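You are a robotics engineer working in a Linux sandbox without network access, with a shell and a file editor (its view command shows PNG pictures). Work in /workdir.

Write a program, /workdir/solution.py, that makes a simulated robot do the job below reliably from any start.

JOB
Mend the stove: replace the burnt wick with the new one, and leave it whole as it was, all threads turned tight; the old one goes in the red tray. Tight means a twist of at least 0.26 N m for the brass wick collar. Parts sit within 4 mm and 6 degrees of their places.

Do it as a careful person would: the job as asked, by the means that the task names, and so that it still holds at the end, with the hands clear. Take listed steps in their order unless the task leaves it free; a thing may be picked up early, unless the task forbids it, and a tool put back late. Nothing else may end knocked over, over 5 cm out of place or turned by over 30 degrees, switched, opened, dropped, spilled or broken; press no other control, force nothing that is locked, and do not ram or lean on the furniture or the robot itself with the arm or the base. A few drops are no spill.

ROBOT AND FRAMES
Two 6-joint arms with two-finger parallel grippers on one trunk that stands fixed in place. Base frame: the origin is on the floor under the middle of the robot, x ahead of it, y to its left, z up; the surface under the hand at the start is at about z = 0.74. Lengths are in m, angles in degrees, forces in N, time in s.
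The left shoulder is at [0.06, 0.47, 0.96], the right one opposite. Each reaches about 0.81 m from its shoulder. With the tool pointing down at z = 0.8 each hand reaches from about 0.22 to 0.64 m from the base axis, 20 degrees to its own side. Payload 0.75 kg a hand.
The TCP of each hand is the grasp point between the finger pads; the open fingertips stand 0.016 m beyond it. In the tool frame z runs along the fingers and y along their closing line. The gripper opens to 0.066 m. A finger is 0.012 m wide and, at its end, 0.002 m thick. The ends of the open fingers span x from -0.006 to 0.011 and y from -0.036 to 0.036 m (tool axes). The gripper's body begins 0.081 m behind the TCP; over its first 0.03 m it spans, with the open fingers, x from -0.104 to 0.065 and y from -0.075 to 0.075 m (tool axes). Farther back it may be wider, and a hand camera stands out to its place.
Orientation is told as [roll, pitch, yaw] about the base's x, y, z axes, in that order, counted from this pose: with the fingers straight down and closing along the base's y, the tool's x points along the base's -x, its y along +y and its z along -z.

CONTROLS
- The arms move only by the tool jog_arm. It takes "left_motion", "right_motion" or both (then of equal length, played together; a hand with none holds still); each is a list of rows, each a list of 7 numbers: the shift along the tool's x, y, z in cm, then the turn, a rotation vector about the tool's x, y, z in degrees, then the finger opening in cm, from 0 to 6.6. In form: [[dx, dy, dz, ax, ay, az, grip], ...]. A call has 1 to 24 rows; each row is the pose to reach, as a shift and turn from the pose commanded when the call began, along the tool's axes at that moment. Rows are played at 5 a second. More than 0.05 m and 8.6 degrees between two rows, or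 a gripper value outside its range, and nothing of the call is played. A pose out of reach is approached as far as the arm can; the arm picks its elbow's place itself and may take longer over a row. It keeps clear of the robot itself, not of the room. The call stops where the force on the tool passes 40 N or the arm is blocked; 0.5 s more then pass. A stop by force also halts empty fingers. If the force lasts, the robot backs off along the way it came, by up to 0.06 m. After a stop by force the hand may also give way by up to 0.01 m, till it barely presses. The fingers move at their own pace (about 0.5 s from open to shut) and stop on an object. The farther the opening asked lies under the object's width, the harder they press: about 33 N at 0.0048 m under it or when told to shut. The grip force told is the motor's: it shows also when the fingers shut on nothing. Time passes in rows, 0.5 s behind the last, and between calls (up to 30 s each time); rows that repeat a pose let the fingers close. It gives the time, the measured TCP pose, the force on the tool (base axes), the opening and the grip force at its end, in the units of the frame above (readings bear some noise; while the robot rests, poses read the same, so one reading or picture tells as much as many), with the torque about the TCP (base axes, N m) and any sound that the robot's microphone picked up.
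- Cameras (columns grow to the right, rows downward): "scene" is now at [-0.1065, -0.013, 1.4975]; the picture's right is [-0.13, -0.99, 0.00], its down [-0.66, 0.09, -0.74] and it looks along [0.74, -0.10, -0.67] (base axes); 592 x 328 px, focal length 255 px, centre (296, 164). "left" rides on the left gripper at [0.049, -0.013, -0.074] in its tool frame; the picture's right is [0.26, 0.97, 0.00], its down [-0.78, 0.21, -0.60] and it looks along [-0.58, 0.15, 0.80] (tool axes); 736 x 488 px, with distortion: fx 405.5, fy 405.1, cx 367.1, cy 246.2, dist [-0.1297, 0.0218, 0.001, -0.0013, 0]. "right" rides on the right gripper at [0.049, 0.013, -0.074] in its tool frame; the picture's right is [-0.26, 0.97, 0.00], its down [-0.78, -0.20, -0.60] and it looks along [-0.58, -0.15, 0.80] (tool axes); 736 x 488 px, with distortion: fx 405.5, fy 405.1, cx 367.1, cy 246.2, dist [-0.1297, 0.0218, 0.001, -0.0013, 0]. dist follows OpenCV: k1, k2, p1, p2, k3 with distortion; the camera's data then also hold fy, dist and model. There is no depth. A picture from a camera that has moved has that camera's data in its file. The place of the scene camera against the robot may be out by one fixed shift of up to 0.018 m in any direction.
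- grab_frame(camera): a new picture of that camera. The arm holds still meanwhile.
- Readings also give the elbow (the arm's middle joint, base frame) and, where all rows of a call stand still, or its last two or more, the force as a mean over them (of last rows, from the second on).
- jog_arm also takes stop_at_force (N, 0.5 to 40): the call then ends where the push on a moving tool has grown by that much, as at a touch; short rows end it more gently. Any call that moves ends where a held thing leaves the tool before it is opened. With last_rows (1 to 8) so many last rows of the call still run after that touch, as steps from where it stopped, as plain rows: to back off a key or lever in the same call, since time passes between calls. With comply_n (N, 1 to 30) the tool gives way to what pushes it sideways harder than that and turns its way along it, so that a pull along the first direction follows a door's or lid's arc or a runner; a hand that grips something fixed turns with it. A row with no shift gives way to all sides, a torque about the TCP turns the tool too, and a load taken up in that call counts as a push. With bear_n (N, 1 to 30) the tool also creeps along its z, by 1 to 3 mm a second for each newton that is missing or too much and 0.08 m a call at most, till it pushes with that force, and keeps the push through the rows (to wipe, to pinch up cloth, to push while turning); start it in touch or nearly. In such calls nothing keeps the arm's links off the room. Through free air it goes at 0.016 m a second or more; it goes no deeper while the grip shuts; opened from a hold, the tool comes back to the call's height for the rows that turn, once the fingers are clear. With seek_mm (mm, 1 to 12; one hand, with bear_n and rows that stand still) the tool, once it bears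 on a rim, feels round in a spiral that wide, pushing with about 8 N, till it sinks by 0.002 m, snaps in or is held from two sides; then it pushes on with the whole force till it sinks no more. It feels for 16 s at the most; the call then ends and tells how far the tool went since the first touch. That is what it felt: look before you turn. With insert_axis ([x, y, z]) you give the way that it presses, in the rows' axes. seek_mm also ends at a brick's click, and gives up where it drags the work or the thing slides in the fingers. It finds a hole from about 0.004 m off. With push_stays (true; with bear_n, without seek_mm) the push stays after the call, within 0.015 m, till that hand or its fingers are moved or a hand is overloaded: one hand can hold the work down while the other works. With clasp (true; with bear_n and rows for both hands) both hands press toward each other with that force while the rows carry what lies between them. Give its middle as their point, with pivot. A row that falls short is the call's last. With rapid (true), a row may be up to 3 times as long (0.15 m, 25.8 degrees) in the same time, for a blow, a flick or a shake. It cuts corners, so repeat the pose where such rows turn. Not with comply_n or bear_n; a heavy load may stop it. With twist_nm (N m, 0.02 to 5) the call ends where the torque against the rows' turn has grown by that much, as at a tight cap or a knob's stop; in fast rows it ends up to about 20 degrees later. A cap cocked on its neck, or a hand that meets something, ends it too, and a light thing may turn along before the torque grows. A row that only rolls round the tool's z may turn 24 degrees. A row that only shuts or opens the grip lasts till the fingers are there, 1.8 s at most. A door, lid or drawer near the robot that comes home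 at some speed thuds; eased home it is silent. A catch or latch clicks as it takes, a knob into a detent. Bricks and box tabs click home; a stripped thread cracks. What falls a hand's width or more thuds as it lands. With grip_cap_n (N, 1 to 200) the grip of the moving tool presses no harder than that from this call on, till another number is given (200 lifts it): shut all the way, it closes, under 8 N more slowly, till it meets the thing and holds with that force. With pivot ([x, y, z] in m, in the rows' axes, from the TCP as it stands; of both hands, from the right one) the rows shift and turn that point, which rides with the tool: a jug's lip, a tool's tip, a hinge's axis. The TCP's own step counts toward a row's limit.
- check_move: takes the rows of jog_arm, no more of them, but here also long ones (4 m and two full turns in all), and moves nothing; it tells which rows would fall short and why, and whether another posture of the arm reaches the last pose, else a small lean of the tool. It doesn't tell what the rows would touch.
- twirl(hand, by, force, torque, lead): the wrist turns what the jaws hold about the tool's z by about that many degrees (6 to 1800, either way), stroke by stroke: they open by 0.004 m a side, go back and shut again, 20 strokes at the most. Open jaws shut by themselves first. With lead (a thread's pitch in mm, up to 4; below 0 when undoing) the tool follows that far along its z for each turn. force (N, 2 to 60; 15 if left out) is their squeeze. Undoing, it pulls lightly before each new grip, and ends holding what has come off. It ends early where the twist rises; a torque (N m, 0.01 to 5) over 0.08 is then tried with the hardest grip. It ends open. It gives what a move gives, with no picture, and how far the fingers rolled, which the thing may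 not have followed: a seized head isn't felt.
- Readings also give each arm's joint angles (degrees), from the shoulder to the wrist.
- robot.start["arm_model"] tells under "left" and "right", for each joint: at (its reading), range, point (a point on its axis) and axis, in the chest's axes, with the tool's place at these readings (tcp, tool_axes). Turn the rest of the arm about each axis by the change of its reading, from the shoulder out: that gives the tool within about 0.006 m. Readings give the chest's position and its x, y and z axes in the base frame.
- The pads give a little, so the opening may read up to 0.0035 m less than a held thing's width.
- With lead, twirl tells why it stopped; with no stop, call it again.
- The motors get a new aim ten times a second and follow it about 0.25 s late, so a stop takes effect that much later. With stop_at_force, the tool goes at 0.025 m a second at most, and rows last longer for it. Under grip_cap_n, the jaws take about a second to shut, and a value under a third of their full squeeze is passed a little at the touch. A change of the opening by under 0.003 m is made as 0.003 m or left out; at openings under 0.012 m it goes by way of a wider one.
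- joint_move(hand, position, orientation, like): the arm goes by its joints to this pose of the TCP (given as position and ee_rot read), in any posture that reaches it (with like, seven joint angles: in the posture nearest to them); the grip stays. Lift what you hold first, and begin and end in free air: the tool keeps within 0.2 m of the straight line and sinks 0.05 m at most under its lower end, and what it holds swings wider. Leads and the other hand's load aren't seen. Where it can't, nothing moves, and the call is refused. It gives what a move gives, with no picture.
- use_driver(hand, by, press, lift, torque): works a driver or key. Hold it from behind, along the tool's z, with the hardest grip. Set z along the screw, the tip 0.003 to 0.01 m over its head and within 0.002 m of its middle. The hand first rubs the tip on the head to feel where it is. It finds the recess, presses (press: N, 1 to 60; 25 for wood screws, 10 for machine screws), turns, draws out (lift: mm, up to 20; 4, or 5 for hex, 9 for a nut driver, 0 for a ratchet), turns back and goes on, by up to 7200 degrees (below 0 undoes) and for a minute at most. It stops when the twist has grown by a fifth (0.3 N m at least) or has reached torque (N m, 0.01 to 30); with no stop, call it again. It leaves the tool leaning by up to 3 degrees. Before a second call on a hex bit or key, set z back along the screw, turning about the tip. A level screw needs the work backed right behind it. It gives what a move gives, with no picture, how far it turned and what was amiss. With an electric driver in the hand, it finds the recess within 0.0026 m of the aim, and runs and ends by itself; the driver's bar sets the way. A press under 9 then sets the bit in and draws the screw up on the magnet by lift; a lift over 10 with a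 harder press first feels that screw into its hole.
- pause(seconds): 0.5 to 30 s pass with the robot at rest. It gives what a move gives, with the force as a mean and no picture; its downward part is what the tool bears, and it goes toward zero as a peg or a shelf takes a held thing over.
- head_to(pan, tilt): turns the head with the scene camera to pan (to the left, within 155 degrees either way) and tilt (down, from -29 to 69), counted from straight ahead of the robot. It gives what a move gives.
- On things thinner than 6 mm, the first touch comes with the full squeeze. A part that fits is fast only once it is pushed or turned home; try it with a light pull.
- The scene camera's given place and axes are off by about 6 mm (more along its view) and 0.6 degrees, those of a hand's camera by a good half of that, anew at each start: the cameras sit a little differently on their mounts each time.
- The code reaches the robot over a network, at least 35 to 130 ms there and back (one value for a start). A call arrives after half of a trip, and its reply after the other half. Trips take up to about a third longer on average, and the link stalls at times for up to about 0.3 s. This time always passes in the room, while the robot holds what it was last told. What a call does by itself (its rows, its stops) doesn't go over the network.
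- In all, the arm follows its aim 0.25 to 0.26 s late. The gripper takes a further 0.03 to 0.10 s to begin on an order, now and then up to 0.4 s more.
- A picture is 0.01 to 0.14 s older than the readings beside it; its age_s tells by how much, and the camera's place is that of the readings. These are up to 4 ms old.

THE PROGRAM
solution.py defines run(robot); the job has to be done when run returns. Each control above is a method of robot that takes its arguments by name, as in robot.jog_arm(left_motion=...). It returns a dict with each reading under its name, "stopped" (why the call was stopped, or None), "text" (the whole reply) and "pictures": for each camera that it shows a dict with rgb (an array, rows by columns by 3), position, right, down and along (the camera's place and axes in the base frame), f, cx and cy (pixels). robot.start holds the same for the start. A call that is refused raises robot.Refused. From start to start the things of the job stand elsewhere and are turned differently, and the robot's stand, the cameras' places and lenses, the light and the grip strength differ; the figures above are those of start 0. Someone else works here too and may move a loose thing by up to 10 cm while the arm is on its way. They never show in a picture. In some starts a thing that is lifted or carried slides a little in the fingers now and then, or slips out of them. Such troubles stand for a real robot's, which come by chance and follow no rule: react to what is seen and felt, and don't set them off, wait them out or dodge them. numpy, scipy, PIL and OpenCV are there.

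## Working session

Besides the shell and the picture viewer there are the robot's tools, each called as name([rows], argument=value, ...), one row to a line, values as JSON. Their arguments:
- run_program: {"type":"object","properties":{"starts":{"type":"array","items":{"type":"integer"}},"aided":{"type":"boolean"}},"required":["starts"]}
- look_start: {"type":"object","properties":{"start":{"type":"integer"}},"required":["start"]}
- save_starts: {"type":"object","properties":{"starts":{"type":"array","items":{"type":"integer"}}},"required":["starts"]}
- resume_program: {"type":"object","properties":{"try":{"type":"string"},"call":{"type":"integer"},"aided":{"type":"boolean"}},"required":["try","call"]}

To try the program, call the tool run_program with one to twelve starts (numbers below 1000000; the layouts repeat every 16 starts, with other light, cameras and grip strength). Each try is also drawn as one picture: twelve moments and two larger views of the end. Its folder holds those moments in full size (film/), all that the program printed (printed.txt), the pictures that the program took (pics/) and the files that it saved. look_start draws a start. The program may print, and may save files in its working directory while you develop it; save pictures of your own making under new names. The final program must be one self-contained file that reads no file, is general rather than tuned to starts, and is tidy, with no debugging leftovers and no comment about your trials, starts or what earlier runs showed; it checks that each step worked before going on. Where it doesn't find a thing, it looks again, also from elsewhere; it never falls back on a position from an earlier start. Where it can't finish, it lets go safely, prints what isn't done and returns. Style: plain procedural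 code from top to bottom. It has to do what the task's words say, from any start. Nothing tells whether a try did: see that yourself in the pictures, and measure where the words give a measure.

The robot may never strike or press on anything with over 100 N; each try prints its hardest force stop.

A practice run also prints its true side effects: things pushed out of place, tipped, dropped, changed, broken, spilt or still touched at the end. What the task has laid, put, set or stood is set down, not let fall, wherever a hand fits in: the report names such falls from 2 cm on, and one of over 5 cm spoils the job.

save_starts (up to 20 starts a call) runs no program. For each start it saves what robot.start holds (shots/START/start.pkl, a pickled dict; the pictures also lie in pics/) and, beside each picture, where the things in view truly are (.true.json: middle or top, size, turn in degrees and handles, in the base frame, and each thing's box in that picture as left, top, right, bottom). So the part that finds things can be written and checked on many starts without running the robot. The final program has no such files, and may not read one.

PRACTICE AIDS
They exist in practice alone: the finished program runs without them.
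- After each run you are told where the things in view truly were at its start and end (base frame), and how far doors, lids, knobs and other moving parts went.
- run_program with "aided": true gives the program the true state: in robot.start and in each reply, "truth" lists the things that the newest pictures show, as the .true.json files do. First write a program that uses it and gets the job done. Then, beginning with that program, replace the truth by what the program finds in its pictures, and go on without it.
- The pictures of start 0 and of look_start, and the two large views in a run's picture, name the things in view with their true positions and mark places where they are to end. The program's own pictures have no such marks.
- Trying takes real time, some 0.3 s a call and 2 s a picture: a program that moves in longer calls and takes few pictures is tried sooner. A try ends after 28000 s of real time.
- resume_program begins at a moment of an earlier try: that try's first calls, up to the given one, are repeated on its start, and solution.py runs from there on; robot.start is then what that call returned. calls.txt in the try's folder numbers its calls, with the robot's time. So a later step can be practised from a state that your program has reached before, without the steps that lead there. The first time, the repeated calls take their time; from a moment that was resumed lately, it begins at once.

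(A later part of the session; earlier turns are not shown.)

```bash
cd /workdir && cat src/50_move.py
```

```text
# ---------------------------------------------------------------- moving

DOWN = np.diag([-1.0, 1.0, -1.0])                           # the tool's axes with the fingers straight down
FRICTION = np.array([0.30, 0.65, 0.35, 0.12, 0.15, 0.15])   # degrees by which a moving joint trails its command
SAG = np.array([0, 2.1, 1.7, 1.5, 1.5, 0])                  # degrees that a joint gives per metre of lever
SAG_FORCE = 10.0                                            # the load (N) at the tool that would give as much
OPEN = 6.6
CLEARANCE = 0.02


def read_pose(reply, hand):
    turn = Rotation.from_euler('xyz', reply[hand + '_ee_rot'], degrees=True).as_matrix()
    return pose(reply[hand + '_position'], turn @ DOWN)


def camera_pose(picture):
    axes = np.transpose([picture['right'], picture['down'], picture['along']])
    return pose(picture['position'], Rotation.from_matrix(axes).as_matrix())


def new_arm(start, hand):
    side = 1 if hand == 'left' else -1
    mount = inv(read_pose(start, hand)) @ camera_pose(start['pictures'][hand])
    mount[:3, 3] = 0.0486, -0.013 * side, -0.0743
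    arm = Record(name=hand, side=side, links=arm_links(start, hand), mount=mount, offsets=np.zeros(6),
                 shift=np.zeros(3), calibrated=False, resting=False, opening=OPEN, held=None)
    take_reading(arm, start)
    rebase(arm)
    return arm


def take_reading(arm, reply):
    """Notes the joint angles (refined by the finer pose reading), the finger gap and the torque."""
    angles = np.array(reply[arm.name + '_joint angles'])[arm.links['real']]
    frame, points, axes = forward(arm.links, angles)
    shift, turn = gap_between(frame, read_pose(reply, arm.name))
    slopes = np.c_[np.cross(axes, frame[:3, 3] - points), 0.5 * axes].T
    arm.angles = angles + np.degrees(np.linalg.solve(slopes.T @ slopes + 0.2 * np.eye(6),
                                                     slopes.T @ np.r_[shift, 0.5 * np.radians(turn)]))
    arm.gap = reply[arm.name + '_finger_gap']
    arm.torque = np.array(reply[arm.name + '_ft_torque'])
    if arm.held:
        arm.held.frame = tool(arm) @ inv(arm.grip)


def call(control, **arguments):
    """Uses a control of the robot and notes the readings of its reply."""
    try:
        reply = getattr(world.robot, control)(**arguments)
    except world.robot.Refused as refusal:
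        raise Trouble(f'{control} was refused: {refusal}')
    for arm in world.arms.values():
        take_reading(arm, reply)
    return reply


def sag(arm, angles):
    """Degrees by which each joint's command has to lead it against gravity, less what it is to push down."""
    frame, points, axes = forward(arm.links, angles)
    levers = (np.cross(frame[:3, 3] - points, [0, 0, 1.0]) * axes).sum(1)
    return levers * SAG * (1 - arm.push / SAG_FORCE) + arm.trim


def rebase(arm):
    """After a move that the robot ended by itself, takes the command to be where the arm rests."""
    arm.trim, arm.push = np.zeros(6), 0
    arm.command = arm.angles + sag(arm, arm.angles)
    arm.aim = arm.angles.copy()


def tool_at(arm, angles):
    return pose(arm.shift) @ forward(arm.links, angles + arm.offsets)[0]


def tool(arm):
    """Where the tool truly is, by the calibrated arm model."""
    return tool_at(arm, arm.angles)


def shoulder(arm):
    return arm.links['points'][1]


def heading_to(arm, place):
    return bearing(place - shoulder(arm))


def hand_pose(position, yaw=0.0, lean=0.0, spin=0.0):
    """Tool pose with the fingers leaning forward by `lean` toward the heading `yaw`, spun about themselves."""
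    return pose(position, Rotation.from_euler('ZYZ', [yaw, -lean, spin], degrees=True).as_matrix() @ DOWN)


def angles_for(arm, goal, near):
    """The joint readings near these that put the tool at goal, or None if it is out of comfortable reach."""
    angles = inverse(arm.links, pose(-arm.shift) @ goal, near + arm.offsets)
    if angles is None:
        return None
    angles = angles - arm.offsets
    low, high = arm.links['range'].T
    inside = np.all((angles > low + 3) & (angles < high - 3))
    return angles if inside and angles[2] > STRAIGHT_ELBOW + 6 and 8 < angles[4] < 119 else None


def posture(arm, goal):
    """Joint readings for goal with the elbow up and the wrist bent forward, or None."""
    wrist = apply(goal, (0, 0, -0.2)) - shoulder(arm)
    if norm(wrist) > ARM_LENGTH + 0.025:
        return None
    bend, drop = np.degrees(np.arccos([min(norm(wrist) / ARM_LENGTH, 0.99), wrist[2] / norm(wrist)]))
    seed = np.array([-arm.side * bearing(wrist), drop - bend - STRAIGHT_ELBOW, STRAIGHT_ELBOW + 2 * bend, 0, 90, 0])
    frame, _, axes = forward(arm.links, seed)
    seed[3] = turn_about(axes[3], frame[:3, 2], goal[:3, 2])
    seed[4] = np.degrees(np.arccos(np.clip(-arm.side * axes[3] @ goal[:3, 2], -1, 1)))
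    frame, _, axes = forward(arm.links, seed)
    seed[5] = turn_about(axes[5], frame[:3, 0], goal[:3, 0])
    return angles_for(arm, goal, seed)


def reachable(arm, goal, spare=0.002):
    """Whether the tool gets there with so many metres to spare."""
    beyond = pose(spare * toward(heading_to(arm, goal[:3, 3]))) @ goal
    return posture(arm, beyond) is not None and posture(arm, goal) is not None


def row_count(frame, goal, step):
    """How many rows of `step` metres, or of a turn to match, lie between two poses."""
    shift, turn = gap_between(frame, goal)
    return max(norm(shift) / step, norm(turn) / min(8, 280 * step))


def play(arm, commands, **options):
    """Sends joint commands as rows of jog_arm; gives why the robot stopped them, if it did."""
    queue = [arm.command]
    for angles in commands:
        count = row_count(forward(arm.links, queue[-1])[0], forward(arm.links, angles)[0], 0.045)
        queue.extend(np.linspace(queue[-1], angles, int(count) + 2)[1:])
    arm.resting = False
    for first in range(1, len(queue), 24):
        chunk = queue[first:first + 24]
        origin = inv(forward(arm.links, arm.command)[0])
        steps = [origin @ forward(arm.links, angles)[0] for angles in chunk]
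        rows = [np.r_[100 * step[:3, 3], turn_of(step), arm.opening].tolist() for step in steps]
        reply = call('jog_arm', **{arm.name + '_motion': rows}, **options)
        arm.command = chunk[-1]
        stopped = reply['stopped'] or any('out of reach' in key for key in reply)
        if stopped:
            call('pause', seconds=1)
            rebase(arm)
        check_hold(arm)
        if stopped:
            return stopped
    return None


def check_hold(arm):
    part = arm.held
    if part and arm.gap < arm.hold.width / 2:
        arm.held = None
        part.frame = raised(part.frame, min(0, overlap(part, part.frame, obstacles(part))))
        lose(part, fallen=True)
        raise Trouble(f'the {part.name} slipped out of the fingers')


def follow(arm, path, **options):
    """Plays a joint path, leading each joint by its friction, and leaves the command mid-way in the dead band."""
    ways = np.clip(np.diff(np.vstack([arm.angles, path[1:]]), axis=0) / 0.08, -1, 1)
    commands = [angles + sag(arm, angles) + FRICTION * way for angles, way in zip(path[1:], ways)]
    rest = path[-1] + sag(arm, path[-1])
    commands += [rest + FRICTION * np.where(ways[-1] < 0, -1, 1) * k for k in (1, 1, -0.9, -0.9, 0)]
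    arm.aim = path[-1]
    return play(arm, commands, **options)


def settle(arm, within):
    """Corrects the command, ever more gently, till the tool is within so many metres of its aim."""
    for gain in (0.8, 0.5, 0.35, 0.25):
        shift, turn = gap_between(tool(arm), tool_at(arm, arm.aim))
        if norm(shift * (1, 1, 0.6)) + 0.02 * np.radians(norm(turn)) < within:
            return
        arm.trim = np.clip(arm.trim + gain * (arm.aim - arm.angles), -4, 4)
        if follow(arm, np.array([arm.aim, arm.aim])):
            return


def move(arm, *goals, step=0.01, **options):
    """Straight moves of the tool through the goals, `step` metres a row; gives why they were stopped."""
    path = [arm.aim]
    for goal in goals:
        here = tool_at(arm, path[-1])
        shift, turn = gap_between(here, goal)
        count = int(row_count(here, goal, step)) + 1
        for k in np.arange(1, count + 1) / count:
            axes = pose(turn=k * turn)[:3, :3] @ here[:3, :3]
            path.append(angles_for(arm, pose(here[:3, 3] + k * shift, axes), path[-1]))
            if path[-1] is None:
                raise Trouble(f'the {arm.name} hand cannot reach {np.round(goal[:3, 3], 3)}')
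    return follow(arm, np.array(path), **options)


def press(arm, force):
    """Pushes straight down with about so many newtons, till told otherwise."""
    arm.push = force
    play(arm, [arm.aim + sag(arm, arm.aim)] * 2)


def roll(arm, degrees, step=22.0, **options):
    """Turns the wrist alone, anticlockwise seen from behind the hand; gives why it was stopped."""
    count = int(abs(degrees) / step) + 1
    for first in range(0, count, 22):
        turns = degrees / count * np.arange(1, min(count - first, 22) + 1)
        rows = [[0, 0, 0, 0, 0, -turn, arm.opening] for turn in np.r_[turns, turns[-1], turns[-1]]]
        stopped = call('jog_arm', **{arm.name + '_motion': rows}, **options)['stopped']
        arm.command, arm.aim = (angles + [0, 0, 0, 0, 0, arm.side * turns[-1]] for angles in (arm.command, arm.aim))
        if stopped:
            rebase(arm)
            return stopped
    return None


def set_fingers(arm, opening, force=200):
    arm.opening = opening
    play(arm, [arm.command] * 4, grip_cap_n=force)


def hand_balls(frame, opening):
    """Balls (x, y, z, radius) that take in the fingers, the gripper's body and its camera."""
    half = opening / 200
    balls = np.array([ball for side in (1, -1) for ball in (
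        (0.003, side * half, 0.009, 0.008), (0.003, side * (half + 0.008), -0.02, 0.015),
        (0.003, side * (half + 0.014), -0.055, 0.025), (0, side * 0.05, -0.11, 0.033),
        (0.049, side * 0.013, -0.074, 0.018), (0.044, side * 0.015, -0.09, 0.022),
        (-0.08, side * 0.025, -0.105, 0.026), (0, 0, -0.16, 0.045))])
    return np.c_[apply(frame, balls[:, :3]), balls[:, 3]]


def shortfall(arm, angles, opening, around, margin):
    """How far the arm at these angles must rise to clear the table and the points around it by margin."""
    frame, joints, _ = forward(arm.links, angles + arm.offsets)
    forearm = np.c_[np.linspace(joints[2], joints[4], 5) + arm.shift, [0.04] * 5]
    balls = np.vstack([hand_balls(pose(arm.shift) @ frame, opening), forearm])
    radii = balls[:, 3] + margin
    inside = radii[:, None] ** 2 - cdist(balls[:, :2], around[:, :2], 'sqeuclidean')
    over = np.where(inside > 0, around[:, 2] + np.sqrt(np.abs(inside)), 0).max(1)
    return (np.maximum(over, world.table + radii) - balls[:, 2]).max()


def rise_needed(arm, angles, around):
    """How far the arm at these angles, with what it holds, must rise to pass everything safely."""
    margin = CLEARANCE - 0.002
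    rise = shortfall(arm, angles, max(arm.opening, 100 * arm.gap), around, margin)
    if arm.held:
        rise = max(rise, overlap(arm.held, tool_at(arm, angles) @ inv(arm.grip), around, margin) + margin)
    return rise


def travel(arm, goal):
    """Swings the arm to goal, clear of all known things; a load is kept as low as they allow."""
    end = None if goal is None else posture(arm, goal)
    if end is None:
        raise Trouble(f'the {arm.name} hand cannot reach its next pose')
    path, around, load = np.linspace(arm.aim, end, 30), obstacles(), arm.held
    for sweep in range(3):
        places = np.array([tool_at(arm, angles)[:3, 3] for angles in path])
        rise = np.array([rise_needed(arm, angles, around) for angles in path])
        sinks = np.r_[False, [bool(load) and sweep == 0] * (len(path) - 2), False]
        needed = places[:, 2] + np.where(sinks, rise + 0.005, np.maximum(rise, 0))
        wanted = (needed - norm(places[:, None, :2] - places[:, :2], axis=2)).max(1)
        wanted = wanted if load else np.maximum(wanted, places[:, 2])
        swing = np.degrees((wanted - places[:, 2]) / norm((places - shoulder(arm))[:, :2], axis=1))
        path = path + np.outer(swing, [0, -1, 0, 0, 1, 0])
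        path[:, 4] = np.clip(path[:, 4], 10, max(118, arm.aim[4]))
    path = np.vstack([arm.aim, path, end])
    frames = [tool_at(arm, angles) for angles in path]
    way = np.cumsum([0] + [row_count(a, b, 0.025 if load else 0.036) + 1e-6 for a, b in zip(frames, frames[1:])])
    pace = np.minimum(1, 0.4 * (1 + np.minimum(np.arange(int(way[-1]) + 3), np.arange(int(way[-1]) + 3)[::-1])))
    marks = np.cumsum(np.r_[0, pace]) / pace.sum() * way[-1]
    if follow(arm, np.transpose([np.interp(marks, way, joint) for joint in path.T])):
        raise Trouble(f'the {arm.name} arm was stopped on its way')


def go_to_rest(arm):
    """Brings an empty hand to its own side, high up and out of the head camera's view of the table."""
    if not arm.resting:
        arm.opening = OPEN
        travel(arm, hand_pose(shoulder(arm) + (0.30, 0.03 * arm.side, 0.09), 0, 12))
        arm.resting = True


def other_arm(arm):
    return next(other for other in world.arms.values() if other is not arm)


def nearest_arm(thing):
    return min(world.arms.values(), key=lambda arm: norm(middle_of(thing) - shoulder(arm)))
```

```bash
cd /workdir && cat src/60_see.py
```

```text
# ---------------------------------------------------------------- looking

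SEEN = 0.35     # the share of a model's edges that must match for the thing to count as seen
SURE = 0.47     # and where it was not expected just so


def finger_cover(gap):
    """Solids, in the tool's frame, that take in all of the fingers that the hand camera can see."""
    wedge = [(9, -1, 17), (-3, -1, 17), (9, 2.7, 17), (-3, 2.7, 17), (-21, -1, -70), (-21, 30, -70),
             (20.5, 27, -40), (20.5, -1, -40), (19.5, 30, -70)]
    knuckle = [(x, y, z) for x, z in ((18, -34), (25, -38), (28.5, -45), (27, -53), (18, -70), (5, -70))
               for y in (2, 27)]
    return both_fingers(wedge, 'unknown', gap) + both_fingers(knuckle, 'unknown', gap)


def both_fingers(corners, colour, gap):
    return [hull([(x, side * y, z) for x, y, z in corners], colour, pose((0, side * gap / 2, 0))) for side in (1, -1)]


def look(arm):
    """A picture of the hand camera, with its pose and what hides parts of it."""
    view = prepare(world.robot.grab_frame(camera=arm.name)['pictures'][arm.name])
    view.update(pose=tool(arm) @ arm.mount, cover=moved(inv(arm.mount), finger_cover(arm.gap)))
    return view


def look_from_head(pan, tilt):
    for arm in world.arms.values():
        if not arm.held:
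            go_to_rest(arm)
    call('head_to', pan=pan, tilt=tilt)
    picture = world.robot.grab_frame(camera='scene')['pictures']['scene']
    return dict(prepare(picture), pose=pose(world.head_error) @ camera_pose(picture), cover=[])


def viewing_pose(arm, target, distance, lean=0, turn=0, spin=0):
    """A pose within reach, as near as may be to the one asked for, from which the hand camera faces target."""
    for scale in (1, 0.85, 1.2, 0.7, 1.45):
        for more in (0, 10, 20, 30):
            axes = hand_pose((0, 0, 0), heading_to(arm, target) + turn, lean + more, spin)
            camera = axes @ arm.mount
            goal = pose(target - scale * distance * camera[:3, 2] - camera[:3, 3]) @ axes
            if reachable(arm, goal) and shortfall(arm, posture(arm, goal), OPEN, obstacles(), CLEARANCE) < 0:
                return goal
    return None


def look_at(arm, target, distance, **way):
    arm.opening = OPEN
    goal = viewing_pose(arm, target, distance, **way)
    if goal is None:
        raise Trouble(f'the {arm.name} hand cannot get a view of {np.round(target, 2)}')
    go_to_rest(other_arm(arm))
    travel(arm, goal)
    return look(arm)


def seen_from(view, frame, solids, others):
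    """Solids at frame, all that may hide them, and the way up, in the camera's frame."""
    camera = inv(view['pose'])
    return moved(camera @ frame, solids), view['cover'] + moved(camera, others), camera[:3, 2]


def locate(view, solids, frame, free, others=(), tries=3):
    """Fits solids that lie near frame; `free` are twists in the base frame. Gives the fit, with the new frame."""
    camera = inv(view['pose'])
    spins = free[:, 3:] @ camera[:3, :3].T
    twists = np.c_[free[:, :3] @ camera[:3, :3].T + np.cross(camera[:3, 3], spins), spins]
    result = fit(view, *seen_from(view, frame, solids, others), twists, (camera @ frame)[:3, 3], tries)
    result['frame'] = view['pose'] @ result['motion'] @ camera @ frame
    return result


def surroundings(without):
    """The solids, in the base frame, of all known things but these."""
    return [solid for thing in world.things if root(thing).known and thing not in without
            for solid in moved(thing.frame, thing.solids)]


def observe(view, thing, shifts, turns, frame=None):
    """Measures a thing, with what rests on it, near where it should be: True, False, or None if it is hidden."""
    frame = thing.frame if frame is None else frame
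    solids, others = pile_solids(thing), surroundings(pile(thing))
    if len(visible_edges(view, *seen_from(view, frame, solids, others))[0]) < 30:
        return None
    result = locate(view, solids, frame, freedoms(pose(apply(frame, (0, 0, thing.height / 2))), shifts, turns), others)
    if result['share'] < SEEN:
        return False
    shift_pile(thing, result['frame'])
    return True


def observe_standing(view, thing, shift=0.006):
    """Measures a thing that stands flat on the table."""
    flat = pose((*thing.frame[:2, 3], world.table), (0, 0, bearing(thing.frame[:, 0])))
    return observe(view, thing, (shift, shift, 0.0015), (0.4, 0.4, 3 if thing.period else 0), flat)


def observe_held(view, arm):
    """Measures how the held part sits in the fingers, where it may have slid."""
    part, fits = arm.held, []
    for slide, scale in ((0, 1), (0, 3), (0.006, 2), (0.012, 2), (0.018, 2)):
        free = freedoms(tool(arm), np.array([0.002, 0.001, 0.002]) * scale, np.array([2, 3, 2]) * scale)
        fits.append(locate(view, part.solids, raised(part.frame, -slide), free, surroundings([part])))
        if fits[0]['share'] > SURE + 0.1:
            break
    best = max(fits, key=lambda result: result['share'] + 0.08 * (result is fits[0]))
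    if best['share'] > (SEEN + 0.05 if best is fits[0] else SURE):
        part.frame = best['frame']
        arm.grip = inv(part.frame) @ tool(arm)


def is_round(solid):
    return 'points' in solid and norm(solid['at'][:2, 2:]) < 0.005


def best_yaw(view, solids, frame, period):
    """Turns a frame about its own axis till the handles, knobs and bars among the solids match best."""
    odd, plain = [s for s in solids if not is_round(s)], [s for s in solids if is_round(s)]

    def match(yaw):
        points, normals, steps = visible_edges(view, *seen_from(view, spun(frame, yaw), odd, moved(frame, plain)))
        shown = response(view, 'coarse', project(view, points)[:, None], normals, steps) if len(points) else 0
        return np.sum(np.tanh(shown / 0.2) - 0.2) - abs(yaw) / 60

    return spun(frame, max(np.arange(-period / 2, period / 2, 2.5), key=match))


# ---------------------------------------------------------------- calibrating

def calibrate_mount(arm):
    """Finds the camera's place on the hand from the open fingers, held over bare table."""
    tips = [(x, y, z) for xs, width, z in (((7.9, -1.9), 1.7, 16), ((14.5, -8.6), 15.2, -16))
            for x in xs for y in (0, width)]
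    shafts = [(x, y, z) for xs, width, z in (((15.5, -9.6), 16, -14), ((30, -20), 36, -60))
              for x in xs for y in (-1, width)]
    for spot in islice(free_spots(0.1, [arm], (0.45, arm.side * 0.3)), 3):
        view = look_at(arm, spot.frame[:3, 3], 0.22)
        fits = []
        for depth in (-0.005, 0, 0.005):
            guess = pose((0, 0, depth)) @ inv(arm.mount)
            result = fit(view, moved(guess, both_fingers(tips, 'black', arm.gap)),
                         moved(guess, both_fingers(shafts, 'unknown', arm.gap)), np.array([0, 0, -1.0]),
                         freedoms(np.eye(4), 0.003, 0.3), guess[:3, 3])
            fits.append((result['share'], inv(result['motion'] @ guess)))
        share, mount = max(fits, key=lambda pair: pair[0])
        if share > 0.45:
            arm.mount = mount
            return
    raise GiveUp(f'the {arm.name} camera does not show its fingers')


def solve_calibration(arm, sightings, stove, stove_fixed):
    """Joint offsets, camera mount and stove pose that best explain how the hand camera saw the stove."""
    def unpack(x):
        place = pose(stove[:3, 3] + x[9:12], (0, 0, bearing(stove[:, 0]) + x[12]))
        return x[:6], x[6:9], place, arm.mount @ pose(x[13:16], x[16:])

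    def misses(x):
        offsets, shift, place, mount = unpack(x)
        out = [offsets / (0.5, 0.5, 0.5, 3, 3, 3), x[13:] / (0.0004, 0.0004, 0.0015, 0.3, 0.3, 0.3),
               [(place[2, 3] - world.table) / 0.003], x[9:13] / (0.0003, 0.0003, 0.0003, 0.3) * stove_fixed]
        drift = []
        for angles, seen in sightings:
            frame = pose(shift) @ forward(arm.links, angles + offsets)[0]
            gap, turn = gap_between(frame @ mount @ seen, place)
            out += [gap / 0.0007, turn / (0.2, 0.2, 0.4)]
            drift.append(frame[:3, 3] - forward(arm.links, angles)[0][:3, 3])
        return np.concatenate(out + [np.mean(drift, 0) / 0.004])

    scale = [1] * 6 + [0.003] * 6 + [1] + [0.001] * 3 + [0.3] * 3
    solution = least_squares(misses, np.zeros(19), loss='soft_l1', f_scale=2, x_scale=scale)
    return unpack(solution.x), np.sqrt(np.mean(solution.fun ** 2))


def sight_stove(view, first):
    """The stove's pose as an uncalibrated arm sees it, or None."""
    tank = world.tank
    solids, frame, others = pile_solids(tank), tank.frame, surroundings(pile(tank))
    about = pose(view['pose'][:3, 3])
    wide = np.vstack([freedoms(about, 0.012, 2.5), freedoms(frame, 0, (0, 0, 2))])
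    result = locate(view, [s for s in solids if is_round(s) or not first], frame, wide, others, tries=6)
    frame = best_yaw(view, solids, result['frame'], 360) if first else result['frame']
    result = locate(view, solids, frame, freedoms(frame, 0.003, (1.5, 1.5, 3)), others)
    return result['frame'] if result['share'] > SEEN else None


def calibrate(arm):
    """Learns where this hand and its camera truly are, from several views of the stove."""
    if arm.calibrated:
        return
    tank, sightings = world.tank, []
    stove_fixed = any(other.calibrated for other in world.arms.values())
    calibrate_mount(arm)
    ways = [(10, 30, 0), (-5, 0, 0), (20, 0, 0), (8, -30, 0), (15, 0, -80), (15, 15, 40), (25, -15, 0), (5, 15, -40)]
    for lean, turn, spin in ways:
        top = top_of(tank)
        target = np.r_[tank.frame[:2, 3], world.table + 0.6 * (top - world.table)]
        way = dict(lean=lean, turn=turn * arm.side, spin=spin * arm.side)
        if viewing_pose(arm, target, 0.29, **way) is None:
            continue
        view = look_at(arm, target, 0.29, **way)
        frame = sight_stove(view, first=not sightings and not stove_fixed)
        if frame is None:
            continue
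        sightings.append((arm.angles.copy(), inv(view['pose']) @ frame))
        stove = tank.frame if stove_fixed else frame
        (arm.offsets, arm.shift, stove, mount), miss = solve_calibration(arm, sightings, stove, stove_fixed)
        shift_pile(tank, stove)
        if len(sightings) >= (3 if stove_fixed else 5) and miss < 1.5:
            arm.mount, arm.calibrated = mount, True
            world.table = world.table if stove_fixed else stove[2, 3]
            return
    raise GiveUp(f'the {arm.name} arm could not be calibrated on the stove')


# ---------------------------------------------------------------- finding

HEAD_VIEWS = (0, 48), (25, 42), (-25, 42), (10, 58)
WORK_AREA = np.array([0.45, 0.0])


def tipped(thing, tilt, yaw):
    """The thing's frame when it is tilted so far toward the heading yaw, with its middle at the origin."""
    return pose(turn=(0, 0, yaw)) @ pose(turn=(0, tilt, 0)) @ pose((0, 0, -thing.height / 2))


def resting_pose(thing, tilt, yaw):
    """The same, standing on the origin."""
    body = thing.solids[0]
    outline = np.insert(body['points'], 1, 0, axis=1)
    lowest = apply(tipped(thing, tilt, 0) @ body['at'], outline)[:, 2].min()
    return raised(tipped(thing, tilt, yaw), max(-lowest, thing.height / 2 * abs(np.cos(np.radians(tilt)))))


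def attitudes(thing):
    """The ways in which a thing may rest on the table."""
    ways = [pose(turn=(0, 0, yaw)) for yaw in (range(0, 90, 15) if thing is world.tray else [0])]
    if thing.fallen:
        lying = min(range(55, 110), key=lambda tilt: apply(resting_pose(thing, tilt, 0), (0, 0, thing.height / 2))[2])
        ways.append(resting_pose(thing, 180, 0))
        ways += [resting_pose(thing, lying, yaw) for yaw in range(0, 360, 20) if thing.height > 0.03]
    return ways


def on_table(place):
    return world.near_edge < place[0] < world.far_edge


def detail(patch, blur):
    """The mid-sized contrasts of a colour patch, relative to its brightness."""
    patch = np.asarray(patch, np.float32)
    sharp, smooth = (cv2.GaussianBlur(patch, (0, 0), sigma) for sigma in (blur, 4))
    return ((sharp - smooth) @ OPPONENT.T / (smooth.mean(2, keepdims=True) + 0.3 * patch.mean() + 1)).astype(np.float32)


def scan(view, model, frames, side, nearer=np.inf):
    """Compares a square of the view with the model's looks at each frame; gives likeness, frame and line of sight.

    Known things hide the view where they are nearer than `nearer`.
    """
    camera = inv(view['pose'])
    step, half = model.size / 14, 18
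    centre = apply(camera @ frames[0], model.middle)
    across = unit(np.cross((0, 1, 0), centre))
    axes = step * np.array([across, np.cross(unit(centre), across), (0, 0, 0)])
    grid = centre + square(half + int(0.7 * side / step)) @ axes
    pixels = project(view, grid).astype(np.float32)
    zoom = step * view['focal'][0] / centre[2]
    patch = cv2.remap(cv2.GaussianBlur(view['rgb'], (0, 0), 0.4 * zoom), pixels, None, cv2.INTER_LINEAR,
                      borderMode=cv2.BORDER_REPLICATE)
    rays = (grid / np.maximum(grid[..., 2:], 1e-3))[::2, ::2]
    depths = cast(view['cover'] + moved(camera, model.others), rays.reshape(-1, 3), camera[:3, 2])[0]
    hidden = maximum_filter(depths.reshape(rays.shape[:2]) * norm(rays, axis=2) < nearer, 2)
    hidden = hidden.repeat(2, 0).repeat(2, 1)[:len(grid), :len(grid)]
    seen = detail(patch, 0.8) * (in_picture(view, pixels) & ~hidden)[..., None]
    for frame in frames:
        rays = (apply(camera @ frame, model.middle) + square(half) @ axes).reshape(-1, 3)
        depths, colours = cast(moved(camera @ frame, model.solids), rays / rays[:, 2:], camera[:3, 2])
        outline = maximum_filter(np.isfinite(depths).reshape(2 * half + 1, -1), 5).astype(np.float32)
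        expected = detail(np.nan_to_num(colours, nan=40).reshape(*outline.shape, 3), np.hypot(0.9, 0.7 / zoom))
        expected *= outline[..., None]
        energy = cv2.matchTemplate((seen ** 2).sum(2), outline, cv2.TM_CCORR) + 0.002 * outline.sum()
        scores = cv2.matchTemplate(seen, expected, cv2.TM_CCORR) / (norm(expected) + 1e-6) / np.sqrt(energy)
        for row, column in np.argwhere((scores == maximum_filter(scores, 9)) & (scores > 0.15)):
            yield scores[row, column], frame, view['pose'][:3, :3] @ grid[row + half, column + half]


def guess_on_table(view, thing, model, centre, span):
    """Poses on the table within `span` of centre that look like the thing, with their freedoms."""
    eye, centre, ways = view['pose'][:3, 3], np.r_[centre[:2], world.table], attitudes(thing)
    side, guesses = 0.2 * norm(centre - eye), []
    for cell in centre + side * square(int(span / side + 0.5)).reshape(-1, 3):
        shown = in_picture(view, project(view, apply(inv(view['pose']), cell)), -20)
        if shown and any(on_table(cell + (k * side / 2, 0, 0)) for k in (-1, 1)):
            for likeness, frame, sight in scan(view, model, [pose(cell) @ way for way in ways], side):
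                middle = apply(frame, model.middle)
                place = eye + sight * (middle[2] - eye[2]) / sight[2]
                if np.abs(place - middle).max() < 0.65 * side and on_table(place):
                    turns = (1, 1, 6) if tilt_of(frame) < 1 else (3, 3, 8)
                    free = freedoms(pose(place), (model.size / 12, model.size / 12, 0.003), turns)
                    guesses.append((likeness, pose(place - middle) @ frame, free))
    return sorted(guesses, key=lambda guess: -guess[0])[:12 if thing.fallen else 4]


def guess_on_stove(view, part, model):
    """Poses on or against the stove that look like the part, with their freedoms; its seat is one of them."""
    eye, stove, around = view['pose'][:3, 3], world.tank.frame[:3, 3], obstacles(part)
    ways = [tipped(part, tilt, yaw) for tilt in range(0, 181, 20)
            for yaw in np.linspace(0, 360, int(18 * np.sin(np.radians(tilt))) + 1, endpoint=False)]
    aim, guesses = np.r_[stove[:2], (world.table + top_of(world.tank)) / 2] - eye, []
    for distance in norm(aim) * 1.12 ** np.arange(-4, 4):
        frames = [pose(eye + distance * unit(aim)) @ way for way in ways]
        for likeness, frame, sight in scan(view, model, frames, 0.15 + 1.5 * model.size, distance - model.size / 3):
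            frame = pose(eye, np.degrees(np.cross(unit(aim), unit(sight)))) @ pose(-eye) @ frame
            place = apply(frame, model.middle)
            beside = norm((place - stove)[:2]) < 0.09 + model.size and place[2] > world.table + 0.01
            if likeness > 0.2 and beside and overlap(part, frame, around, 0) > -0.015:
                about = pose(place, view['pose'][:3, :3])
                guesses.append((likeness, frame, freedoms(about, (model.size / 10, model.size / 10, 0.012), 8)))
    seat = place_on(part, part.guide)
    return sorted(guesses, key=lambda guess: -guess[0])[:30] + [(0.4, seat, freedoms(seat, 0.005, 4))]


def search(view, thing, centre, span):
    """Where a thing may have come to rest within `span` of centre: different fits, the best first."""
    solids = pile_solids(thing)
    top = max((inv(thing.frame) @ other.frame)[2, 3] + other.height for other in pile(thing))
    model = Record(solids=[solid for solid in solids if is_round(solid)] or solids, others=surroundings(pile(thing)),
                   middle=np.array([0, 0, top / 2]), size=np.hypot(thing.radius, top / 2))
    guesses = guess_on_table(view, thing, model, centre, span)
    if thing.fallen and view['cover'] and norm(centre[:2] - world.tank.frame[:2, 3]) < span + 0.05:
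        guesses += guess_on_stove(view, thing, model)
    fits = [dict(locate(view, model.solids, frame, free, model.others, tries=1), likeness=likeness)
            for likeness, frame, free in guesses]
    results = []
    for result in sorted(fits, key=lambda result: -result['share'] - result['likeness']):
        ends = [apply(other['frame'], [(0, 0, 0), (0, 0, 0.05)]) for other in [result] + results]
        new = all(norm(other - ends[0], axis=1).max() > 0.01 for other in ends[1:])
        if new and result['share'] > SEEN and result['count'] > 6 and len(results) < 5:
            results.append(result)
    for result in results if thing.period and thing is not world.tray else []:
        result['frame'] = best_yaw(view, solids, result['frame'], thing.period)
    return results


def survey():
    """Notes roughly where the head camera shows the stove, the tray and the new wick."""
    wanted = [world.tank, world.tray, world.new_wick]
    for pan, tilt in HEAD_VIEWS:
        view = look_from_head(pan, tilt)
        for thing in wanted:
            for result in [] if thing.known else search(view, thing, WORK_AREA, 0.75)[:1]:
                shift_pile(thing, result['frame'])
                thing.known = True
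        if all(thing.known for thing in wanted):
            return
    if not world.tank.known:
        raise GiveUp('the stove is nowhere to be seen')


def look_again(arm, part, results):
    """Fits the finds of a fallen part anew in a view from another side; gives those that hold, the best first."""
    part.frame = results[0]['frame']
    place = middle_of(part)
    turn = next((turn for turn in (-50, 50, -25, 25) if viewing_pose(arm, place, 0.26, turn=turn) is not None), 0)
    view, fits = look_at(arm, place, 0.26, turn=turn), []
    for result in results:
        free = freedoms(pose(apply(result['frame'], (0, 0, part.height / 2))), 0.005, 4)
        fits.append(dict(locate(view, part.solids, result['frame'], free, surroundings([part])), first=result['share']))
    fits = [result for result in fits if result['share'] > SEEN and result['share'] + result['first'] > 2 * SURE]
    return sorted(fits, key=lambda result: -result['share'] - result['first'])


def note_found(thing, frame):
    """Takes a thing's pose; a part that has landed on its seat or on its foot no longer counts as fallen."""
    shift_pile(thing, frame)
    thing.known = True
    if thing.fallen and is_seated(thing):
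        thing.on, thing.fallen = thing.guide, False
        centre_on_guide(thing)
    elif tilt_of(frame) < 4 and abs(frame[2, 3] - world.table) < 0.004:
        thing.fallen = False


def inspect(thing, place, span, distance):
    """Searches round a place with a hand camera; tells whether the thing is there."""
    place = np.r_[place[:2], max(place[2], world.table + thing.height / 2)]
    for arm in sorted(world.arms.values(), key=lambda arm: norm(place - shoulder(arm)) - 0.25 * arm.calibrated):
        if viewing_pose(arm, place, distance) is not None:
            calibrate(arm)
            results, last = search(look_at(arm, place, distance), thing, place, span), thing.frame
            if results and thing.fallen:
                results, thing.frame = look_again(arm, thing, results), last
            for result in results[:1]:
                note_found(thing, result['frame'])
            break
    return thing.known


def find(thing):
    """Looks for a lost thing: round its last place, then with the head, then all over the table."""
    if on_table(middle_of(thing)) and inspect(thing, middle_of(thing), 0.16, 0.32):
        return
    thing.fallen = thing.guide is not None
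    for pan, tilt in HEAD_VIEWS[:2]:
        for result in search(look_from_head(pan, tilt), thing, WORK_AREA, 0.75)[:2]:
            if inspect(thing, result['frame'][:3, 3], 0.06, 0.28):
                return
    x, y, _ = world.tank.frame[:3, 3]
    places = [np.array([x + ahead, y + aside, 0]) for ahead in (-0.2, 0.03) for aside in np.arange(-3, 4) * 0.19]
    for place in sorted(places, key=lambda place: norm((place - middle_of(thing))[:2])):
        if inspect(thing, place, 0.16, 0.34):
            return
    raise GiveUp(f'the {thing.name} is nowhere to be found')
```

```bash
cd /workdir && cat src/65_plan.py src/70_carry.py
```

```text
# ---------------------------------------------------------------- planning

PAD = 0.003         # the middle of the finger pads along the tool's x
STANDOFF = 0.042    # how far back along its fingers the hand comes in from
THREAD = 0.006      # how high the collar sits before its thread takes
SPARE = 0.005       # reach that a plan keeps in hand


def free_spots(radius, arms, near, reach=(0.31, 0.55), without=None, kept=()):
    """Patches of bare table, the best first: near a place, in the arms' easy reach and clear of those kept."""
    stove = world.tank.frame[:3, 3]
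    places = (square(70) * 0.01 + (WORK_AREA[0], stove[1], world.table)).reshape(-1, 3)
    x, aside = places[:, 0], np.abs(places[:, 1] - stove[1])
    good = (x - radius > world.near_edge + 0.03) & (x + radius < stove[0] + 0.03 + 0.35 * aside) & (aside + radius < 0.63)
    taken = [thing for thing in world.things + list(kept) if thing is not without and not holder(thing)]
    room = np.min([norm((places - middle_of(thing))[:, :2], axis=1) - extent(thing, thing.frame)[2]
                   - 0.1 * (not root(thing).known) for thing in taken], 0) - radius
    cost = norm(places[:, :2] - near, axis=1) + 10 * np.maximum(0.05 - room, 0)
    for arm in arms:
        distance = norm((places - shoulder(arm))[:, :2], axis=1)
        good &= (distance > reach[0]) & (distance < reach[1] + 0.18)
        cost += 20 * np.maximum(distance - reach[1], 0)
    good &= room > 0.015
    while good.any():
        spot = new_thing('table', [], 0, 0, 1000 * radius)
        spot.frame, spot.known = pose(places[good][cost[good].argmin()]), True
        yield spot
        good &= norm(places - spot.frame[:3, 3], axis=1) > 0.045


def choose_park(part):
    """Keeps a patch of table beside the stove for a part."""
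    arm = world.worker
    near = world.tank.frame[:2, 3] + (-0.15, (0.4 if part.top.out else 0.08) * arm.side)
    world.parks.pop(part, None)
    reach = 0.30 + part.top.out, 0.55 + part.top.out
    for spot in free_spots(part.radius, [arm], near, reach, part, world.parks.values()):
        world.parks[part] = spot
        return spot
    raise GiveUp(f'there is no room on the table for the {part.name}')


def place_on(part, base):
    """The part's frame when it stands on base, but for a turn about its axis."""
    rise = part.seat - base.seat + THREAD * (part is world.collar) if base is part.guide else base.floor
    return pose(apply(base.frame, (0, 0, rise)), root(base).frame[:3, :3])


def is_seated(part):
    off = inv(place_on(part, part.guide)) @ part.frame
    turn = (bearing(off[:, 0]) + part.period / 2) % part.period - part.period / 2 if part.period else 0
    sunk = THREAD * (part is world.collar)
    return norm(off[:2, 3]) < 0.004 and -0.004 - sunk < off[2, 3] < 0.003 and tilt_of(off) < 3.2 and abs(turn) < 3.5


def centre_on_guide(part):
    """Notes a part that sits on its guide as being exactly on its axis, so that errors do not add up."""
    place = place_on(part, part.guide)
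    off = inv(place) @ part.frame
    shift_pile(part, place @ pose((0, 0, off[2, 3] * (part is world.collar)), (0, 0, bearing(off[:, 0]))))


def headroom(part, frame):
    """How far a part at frame must rise to be clear of what it rests on."""
    return max(overlap(part, frame, obstacles(part)), 0) + CLEARANCE


def hover(arm, frame, grip, height, spare=0.002):
    """Tool pose for holding a part `height` above frame, tipped about its foot as far as the reach demands."""
    for tip in (0, 2, 4, 7):
        turn = pose(turn=tip * toward(heading_to(arm, frame[:3, 3]) - 90))[:3, :3]
        goal = pose(frame[:3, 3] + (0, 0, height), turn @ frame[:3, :3]) @ grip
        if reachable(arm, goal, spare):
            return goal
    return None


def has_room(arm, part, hold, goal, spare):
    """Whether the open hand can come in to goal, and back out, without touching anything but the part."""
    return all(reachable(arm, stop, spare) and shortfall(arm, posture(arm, stop), hold.opening, obstacles(part), 0) < 0
               for stop in (goal, backed(goal, STANDOFF)))


def workable(arm, part, frame, hold, grip, spare=SPARE):
    """Whether the hand can take the part so at frame and lift it, or set it down there."""
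    return (tilt_of(frame @ grip) > 120 and has_room(arm, part, hold, frame @ grip, spare)
            and hover(arm, frame, grip, headroom(part, frame), spare) is not None)


def grips(arm, part, frame, hold):
    """Tool poses, in the part's frame, for taking it by this hold at frame; the most natural first."""
    end = pose((0, 0, hold.height - part.seat), (180 * (hold is part.foot), 0, 0))
    natural = toward(heading_to(arm, frame[:3, 3])) if abs(frame[2, 2]) > 0.87 else (0, 0, -1)
    first = bearing(natural @ (frame @ end)[:3, :3])
    ways = product(range(-180, 180, 90 if part.period == 90 else 30), hold.leans, (0, 180))
    for turn, lean, spin in sorted(ways, key=lambda way: abs(way[0]) + abs(way[1]) * (6 if hold.wall else 0.6) + way[2] / 2):
        yaw = turn + (45 + 90 * round((first - 45) / 90) if part.period == 90 else first)
        straight = hand_pose(-hold.out * toward(yaw), yaw, hold.cant, -90 * arm.side * hold.wall)
        yield spun(end @ straight @ pose(turn=(0, -lean, 0)), spin) @ pose((-PAD, 0, 0))


def picks(part, frame, hold):
    """The arms and grips that can take the part by this hold at frame."""
    for arm in (world.worker, other_arm(world.worker)):
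        for grip in grips(arm, part, frame, hold):
            if workable(arm, part, frame, hold, grip):
                yield arm, hold, grip


def placement(arm, part, base, grip, spare=SPARE):
    """A frame in which this grip can set the part on base, or None."""
    frame = place_on(part, base)
    heading = heading_to(arm, frame[:3, 3])
    facing = frame[:3, :3] @ (grip[:3, 2] - 10 * grip[:3, 3] - 0.1 * grip[:3, 0])
    natural = (heading - bearing(facing) + 180) % 360 - 180
    yaws = natural + np.array([0, -25, 25, -50, 50, -80, 80, -120, 120, 180])
    if base is part.guide and part.period:
        yaws = np.arange(0, 360, part.period)
    elif base is part.guide and abs(natural) < 25:
        yaws = np.r_[0, yaws]
    for yaw, inward in product(yaws, (0, 0.01, 0.02) if base is world.tray else (0,)):
        goal = pose(-inward * toward(heading)) @ spun(frame, yaw)
        if workable(arm, part, goal, part.top, grip, spare):
            return goal
    return None


def plan_carry(part, frame, base, spare=SPARE):
    """An arm, hold and grip that take the part from frame to base in one go, or None."""
    return next((pick for pick in picks(part, frame, part.top)
                 if placement(pick[0], part, base, pick[2], spare) is not None), None)


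def stopovers(part, base):
    """Patches of table from which the part can go on to base."""
    first = holder(part) or nearest_arm(part)
    for arms in ([first, nearest_arm(base)], world.arms.values()):
        for spot in islice(free_spots(part.radius, arms, middle_of(part)[:2], without=part), 8):
            if plan_carry(part, spot.frame, base, 2 * SPARE):
                yield spot


def plan_hand_over(giver, part, grip):
    """A frame in which a part held by its foot can be offered to the other hand, and that hand's grip; or None."""
    taker, around = other_arm(giver), obstacles(part)
    for x, rise in product((0.36, 0.42), (0.2, 0.27, 0.34)):
        level = pose((x, 0, world.table + rise)) @ tipped(part, 90, -90 * giver.side)
        frames = [spun(level, spin) for spin in range(0, 360, 30)]
        for frame in sorted(frames, key=lambda frame: (frame @ grip)[2, 2] - 10 * (frame @ grip)[2, 3])[:5]:
            if overlap(part, frame, around) > -CLEARANCE or not has_room(giver, part, part.foot, frame @ grip, 0.02):
                continue
            giving = hand_balls(frame @ grip, part.foot.opening)
            for other in grips(taker, part, frame, part.top):
                taking = hand_balls(frame @ other, part.top.opening)
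                apart = cdist(giving[:, :3], taking[:, :3]) - giving[:, 3:] - taking[:, 3]
                if apart.min() > 0.008 and has_room(taker, part, part.top, frame @ other, 0.02):
                    return frame, other
    return None


def plan_pick(part, base):
    """How to take up a part that is to go to base: directly, by way of a stopover, or by its foot to turn it over."""
    options = list(picks(part, part.frame, part.top))
    stops = chain([(base, 0.03)] * (base is world.tray), [(base, SPARE)],
                  ((spot, 2 * SPARE) for spot in (stopovers(part, base) if options else [])))
    for stop, spare in stops:
        for arm, hold, grip in options:
            if placement(arm, part, stop, grip, spare) is not None:
                return arm, hold, grip
    for arm, hold, grip in picks(part, part.frame, part.foot):
        if plan_hand_over(arm, part, grip):
            return arm, hold, grip
    raise GiveUp(f'the {part.name} cannot be brought to its place from where it is')


# ---------------------------------------------------------------- carrying

PRESS = 0.004       # how far the command goes on beyond a touch


def confirm(view, part):
    """Measures a part and what it rests on; what is not there is noted as lost."""
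    base_seen = part.on is None or observe_standing(view, root(part)) is not False
    room = 0.008 if part.on is None else 0.005 if part.on is world.tray else 0.0015
    turns = (3, 3, 4) if part.fallen else (1.8, 1.8, 3 if part.period else 0)
    if not observe(view, part, (room, room, 0.004 if part.fallen else 0.002), turns):
        if not base_seen:
            lose(root(part), fallen=False)
        lose(part, fallen=part.fallen or part.on is not None)
        raise Trouble(f'the {part.name} is not where it should be')


def check_base(view, base):
    """Looks past the held part at where it is to go; a shift of a few millimetres is taken for a poor view."""
    bottom = root(base)
    before = bottom.frame
    if observe_standing(view, bottom, 0.008 if base is world.tray else 0.003) is False:
        lose(bottom, fallen=False)
        for result in search(view, base, before[:3, 3], 0.12)[:1] if base is world.tray else []:
            note_found(base, result['frame'])
        raise Trouble(f'the {bottom.name} is not where it was')
    if norm(bottom.frame[:2, 3] - before[:2, 3]) < 0.005:
        shift_pile(bottom, before)


def measure_turn(arm, part):
    """Finds from a distance, where handles and knobs show, how a part and the tank under it are turned."""
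    view = look_at(arm, middle_of(part), 0.27, lean=15)
    for thing in (part, part.on) if part.on else (part,):
        frame = best_yaw(view, thing.solids, thing.frame, part.period) if thing is part else thing.frame
        result = locate(view, thing.solids, frame, freedoms(frame, 0.002, (0.7, 0.7, 3)), surroundings([thing]))
        if result['share'] > SEEN:
            thing.frame = spun(thing.frame, bearing((inv(thing.frame) @ result['frame'])[:, 0]))


def take(arm, part, hold):
    """Shuts the fingers on the part that lies between them."""
    set_fingers(arm, 0, 200 if hold.wall else part.squeeze)
    if abs(arm.gap - hold.width) > 0.0015 + 0.08 * hold.width:
        set_fingers(arm, hold.opening)
        move(arm, backed(tool_at(arm, arm.aim), STANDOFF))
        raise Trouble(f'the fingers did not close on the {part.name} as they should')
    arm.held, arm.hold, arm.grip = part, hold, inv(part.frame) @ tool(arm)


def come_in(arm, goal):
    """Lines the open hand up with goal, and moves it in along its fingers."""
    move(arm, backed(goal, STANDOFF - 0.01))
    settle(arm, 0.002)
    if move(arm, goal) or (inv(goal) @ tool(arm))[2, 3] < -0.006:
        move(arm, backed(goal, STANDOFF))
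        raise Trouble(f'the {arm.name} hand met something on its way in')
    settle(arm, 0.0012)


def lift_off(arm):
    """Lifts the held part straight off what it rests on."""
    part = arm.held
    arm.origin = tool_at(arm, arm.aim) @ inv(arm.grip)
    part.on = None
    stops = [hover(arm, arm.origin, arm.grip, share * headroom(part, arm.origin)) for share in (0.55, 1)]
    if stops[-1] is None or move(arm, *stops, step=0.007):
        raise Trouble(f'the {part.name} does not come up')
    settle(arm, 0.004)


def pick_up(arm, part, hold, grip):
    calibrate(arm)
    if hold is part.foot:
        calibrate(other_arm(arm))
    go_to_rest(other_arm(arm))
    arm.opening = hold.opening
    travel(arm, backed(part.frame @ grip, STANDOFF))
    confirm(look(arm), part)
    come_in(arm, part.frame @ grip)
    take(arm, part, hold)
    lift_off(arm)


def wiggle(arm, centre, radius):
    """Circles the pressing hand, so that a part that has caught on a rim finds its way in."""
    circle = [pose(radius * min(1, k / 4) * toward(45 * k)) @ centre for k in range(1, 14)]
    move(arm, *circle, centre)


def lower(arm, goal, entry):
    """Lowers the held part to goal, minding the fit that begins `entry` above it; tells whether it got there."""
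    target = goal @ arm.grip
    move(arm, raised(target, entry + 0.006))
    settle(arm, 0.0008 if entry else 0.002)
    for level in [entry - 0.006] * (entry > 0.015) + [0]:
        for radius in (0.004, 0.006, 0.008, None):
            move(arm, raised(target, level - PRESS), step=0.004)
            height = tool(arm)[2, 3] - target[2, 3]
            if height < level + (0.003 if entry else 0.018):
                break
            if radius is None or not entry:
                return False
            wiggle(arm, raised(target, height - PRESS), radius)
    if entry:
        move(arm, raised(target, height))
    return True


def let_go(arm):
    """Takes the push off the held part and opens the fingers."""
    arm.held = None
    arm.trim, arm.aim = np.zeros(6), arm.angles.copy()
    press(arm, 0)
    set_fingers(arm, arm.hold.opening)


def back_out(arm):
    """Draws the open hand back along its fingers, and inward where its reach ends."""
    for inward in (0, 0.005, 0.012):
        goal = backed(pose(-inward * toward(heading_to(arm, tool(arm)[:3, 3]))) @ tool(arm), STANDOFF)
        if reachable(arm, goal):
            break
    move(arm, goal)


def set_down(arm, base, goal):
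    """Carries the held part to goal on base (None: the table), sets it there and looks at how it sits."""
    part, fitted = arm.held, base is arm.held.guide
    for distance in (0.06, 0) if base is world.tray else (0,):
        above = hover(arm, goal, arm.grip, headroom(part, goal))
        travel(arm, backed(above, distance) if distance and reachable(arm, backed(above, distance)) else above)
        view = look(arm)
        observe_held(view, arm)
        if base:
            offset = inv(base.frame) @ goal
            check_base(view, base)
            goal = base.frame @ offset
    outward = 0.001 * toward(heading_to(arm, goal[:3, 3])) * (fitted and part.top.out > 0)
    if not lower(arm, pose(outward) @ goal, part.entry * fitted):
        move(arm, above)
        if base:
            put_aside(arm)
        raise Trouble(f'the {part.name} did not go down into its place')
    let_go(arm)
    part.frame, part.on, part.fallen = goal, base, tilt_of(goal) > 4
    back_out(arm)
    confirm(look(arm), part)
    if part.period > 90 and not part.fallen:
        measure_turn(arm, part)


def set_on_first(arm, stops):
    """Sets the held part on the first of these things or patches of table that its grip allows."""
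    for stop in stops:
        goal = placement(arm, arm.held, stop, arm.grip, 0.002 if stop.solids else SPARE)
        if goal is not None:
            set_down(arm, stop if stop.solids else None, goal)
            return True
    return False


def put_aside(arm):
    """Sets the held part on the nearest free patch of table, or else back where it was taken from."""
    part = arm.held
    spots = islice(free_spots(part.radius, [arm], middle_of(part)[:2]), 12)
    if arm.hold is part.foot or not set_on_first(arm, spots):
        set_down(arm, None, arm.origin)


def hand_over(giver):
    """Turns a part over: it is held out by its foot, and the other hand takes it by its top."""
    part, taker = giver.held, other_arm(giver)
    plan = plan_hand_over(giver, part, giver.grip)
    if plan is None:
        raise Trouble(f'the {part.name} cannot be handed over with this grip')
    frame, grip = plan
    travel(giver, frame @ giver.grip)
    settle(giver, 0.003)
    taker.opening = part.top.opening
    try:
        travel(taker, backed(part.frame @ grip, 2.5 * STANDOFF))
        for distance, room in ((2.5 * STANDOFF, 0.008), (STANDOFF, 0.004)):
            move(taker, backed(part.frame @ grip, distance))
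            giver.grip = sight_offer(look(taker), part, room) @ tool(giver)
        come_in(taker, part.frame @ grip)
        take(taker, part, part.top)
    except Trouble:
        go_to_rest(taker)
        raise
    let_go(giver)
    back_out(giver)
    go_to_rest(giver)
    taker.origin = giver.origin


def sight_offer(view, part, room):
    if not observe(view, part, room, 3):
        raise Trouble(f'the {part.name} does not show in the other hand')
    return inv(part.frame)


def carry_on(part, base, rest_first):
    """Does the next thing that it takes to get a part onto base."""
    arm = holder(part)
    if arm and (rest_first or not root(base).known):
        put_aside(arm)
    elif arm and arm.hold is part.foot:
        hand_over(arm)
    elif arm:
        if not set_on_first(arm, chain([base], stopovers(part, base))):
            put_aside(arm)
    elif not world.tank.known:
        find(world.tank)
    elif not root(part).known:
        find(root(part))
    elif not root(base).known:
        find(root(base))
    else:
        arm, hold, grip = plan_pick(part, base)
        pick_up(arm, part, hold, grip)


def in_place(part, base):
    """Whether the part sits as it should on base, or stands on the table if there is none."""
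    if holder(part) or not root(part).known:
        return False
    if base is None:
        return part.on is None and not part.fallen
    if base is part.guide:
        return part.on is base and is_seated(part)
    x, y, z = apply(inv(base.frame), middle_of(part))
    return base.known and max(abs(x), abs(y)) < 0.04 and z < base.floor + part.height / 2 + 0.006


def bring(part, base=None):
    """Brings a part onto base, or onto the table, from wherever it is; tries again where a step fails."""
    failures = 0
    for _ in range(30):
        if in_place(part, base):
            world.parks.pop(part, None)
            if base is part.guide:
                centre_on_guide(part)
            return
        try:
            carry_on(part, base or choose_park(part), rest_first=failures % 4 == 3)
        except Trouble as trouble:
            print(f'Trying again: {trouble}.')
            failures += 1
    raise GiveUp(f'the {part.name} could not be brought to its place')
```

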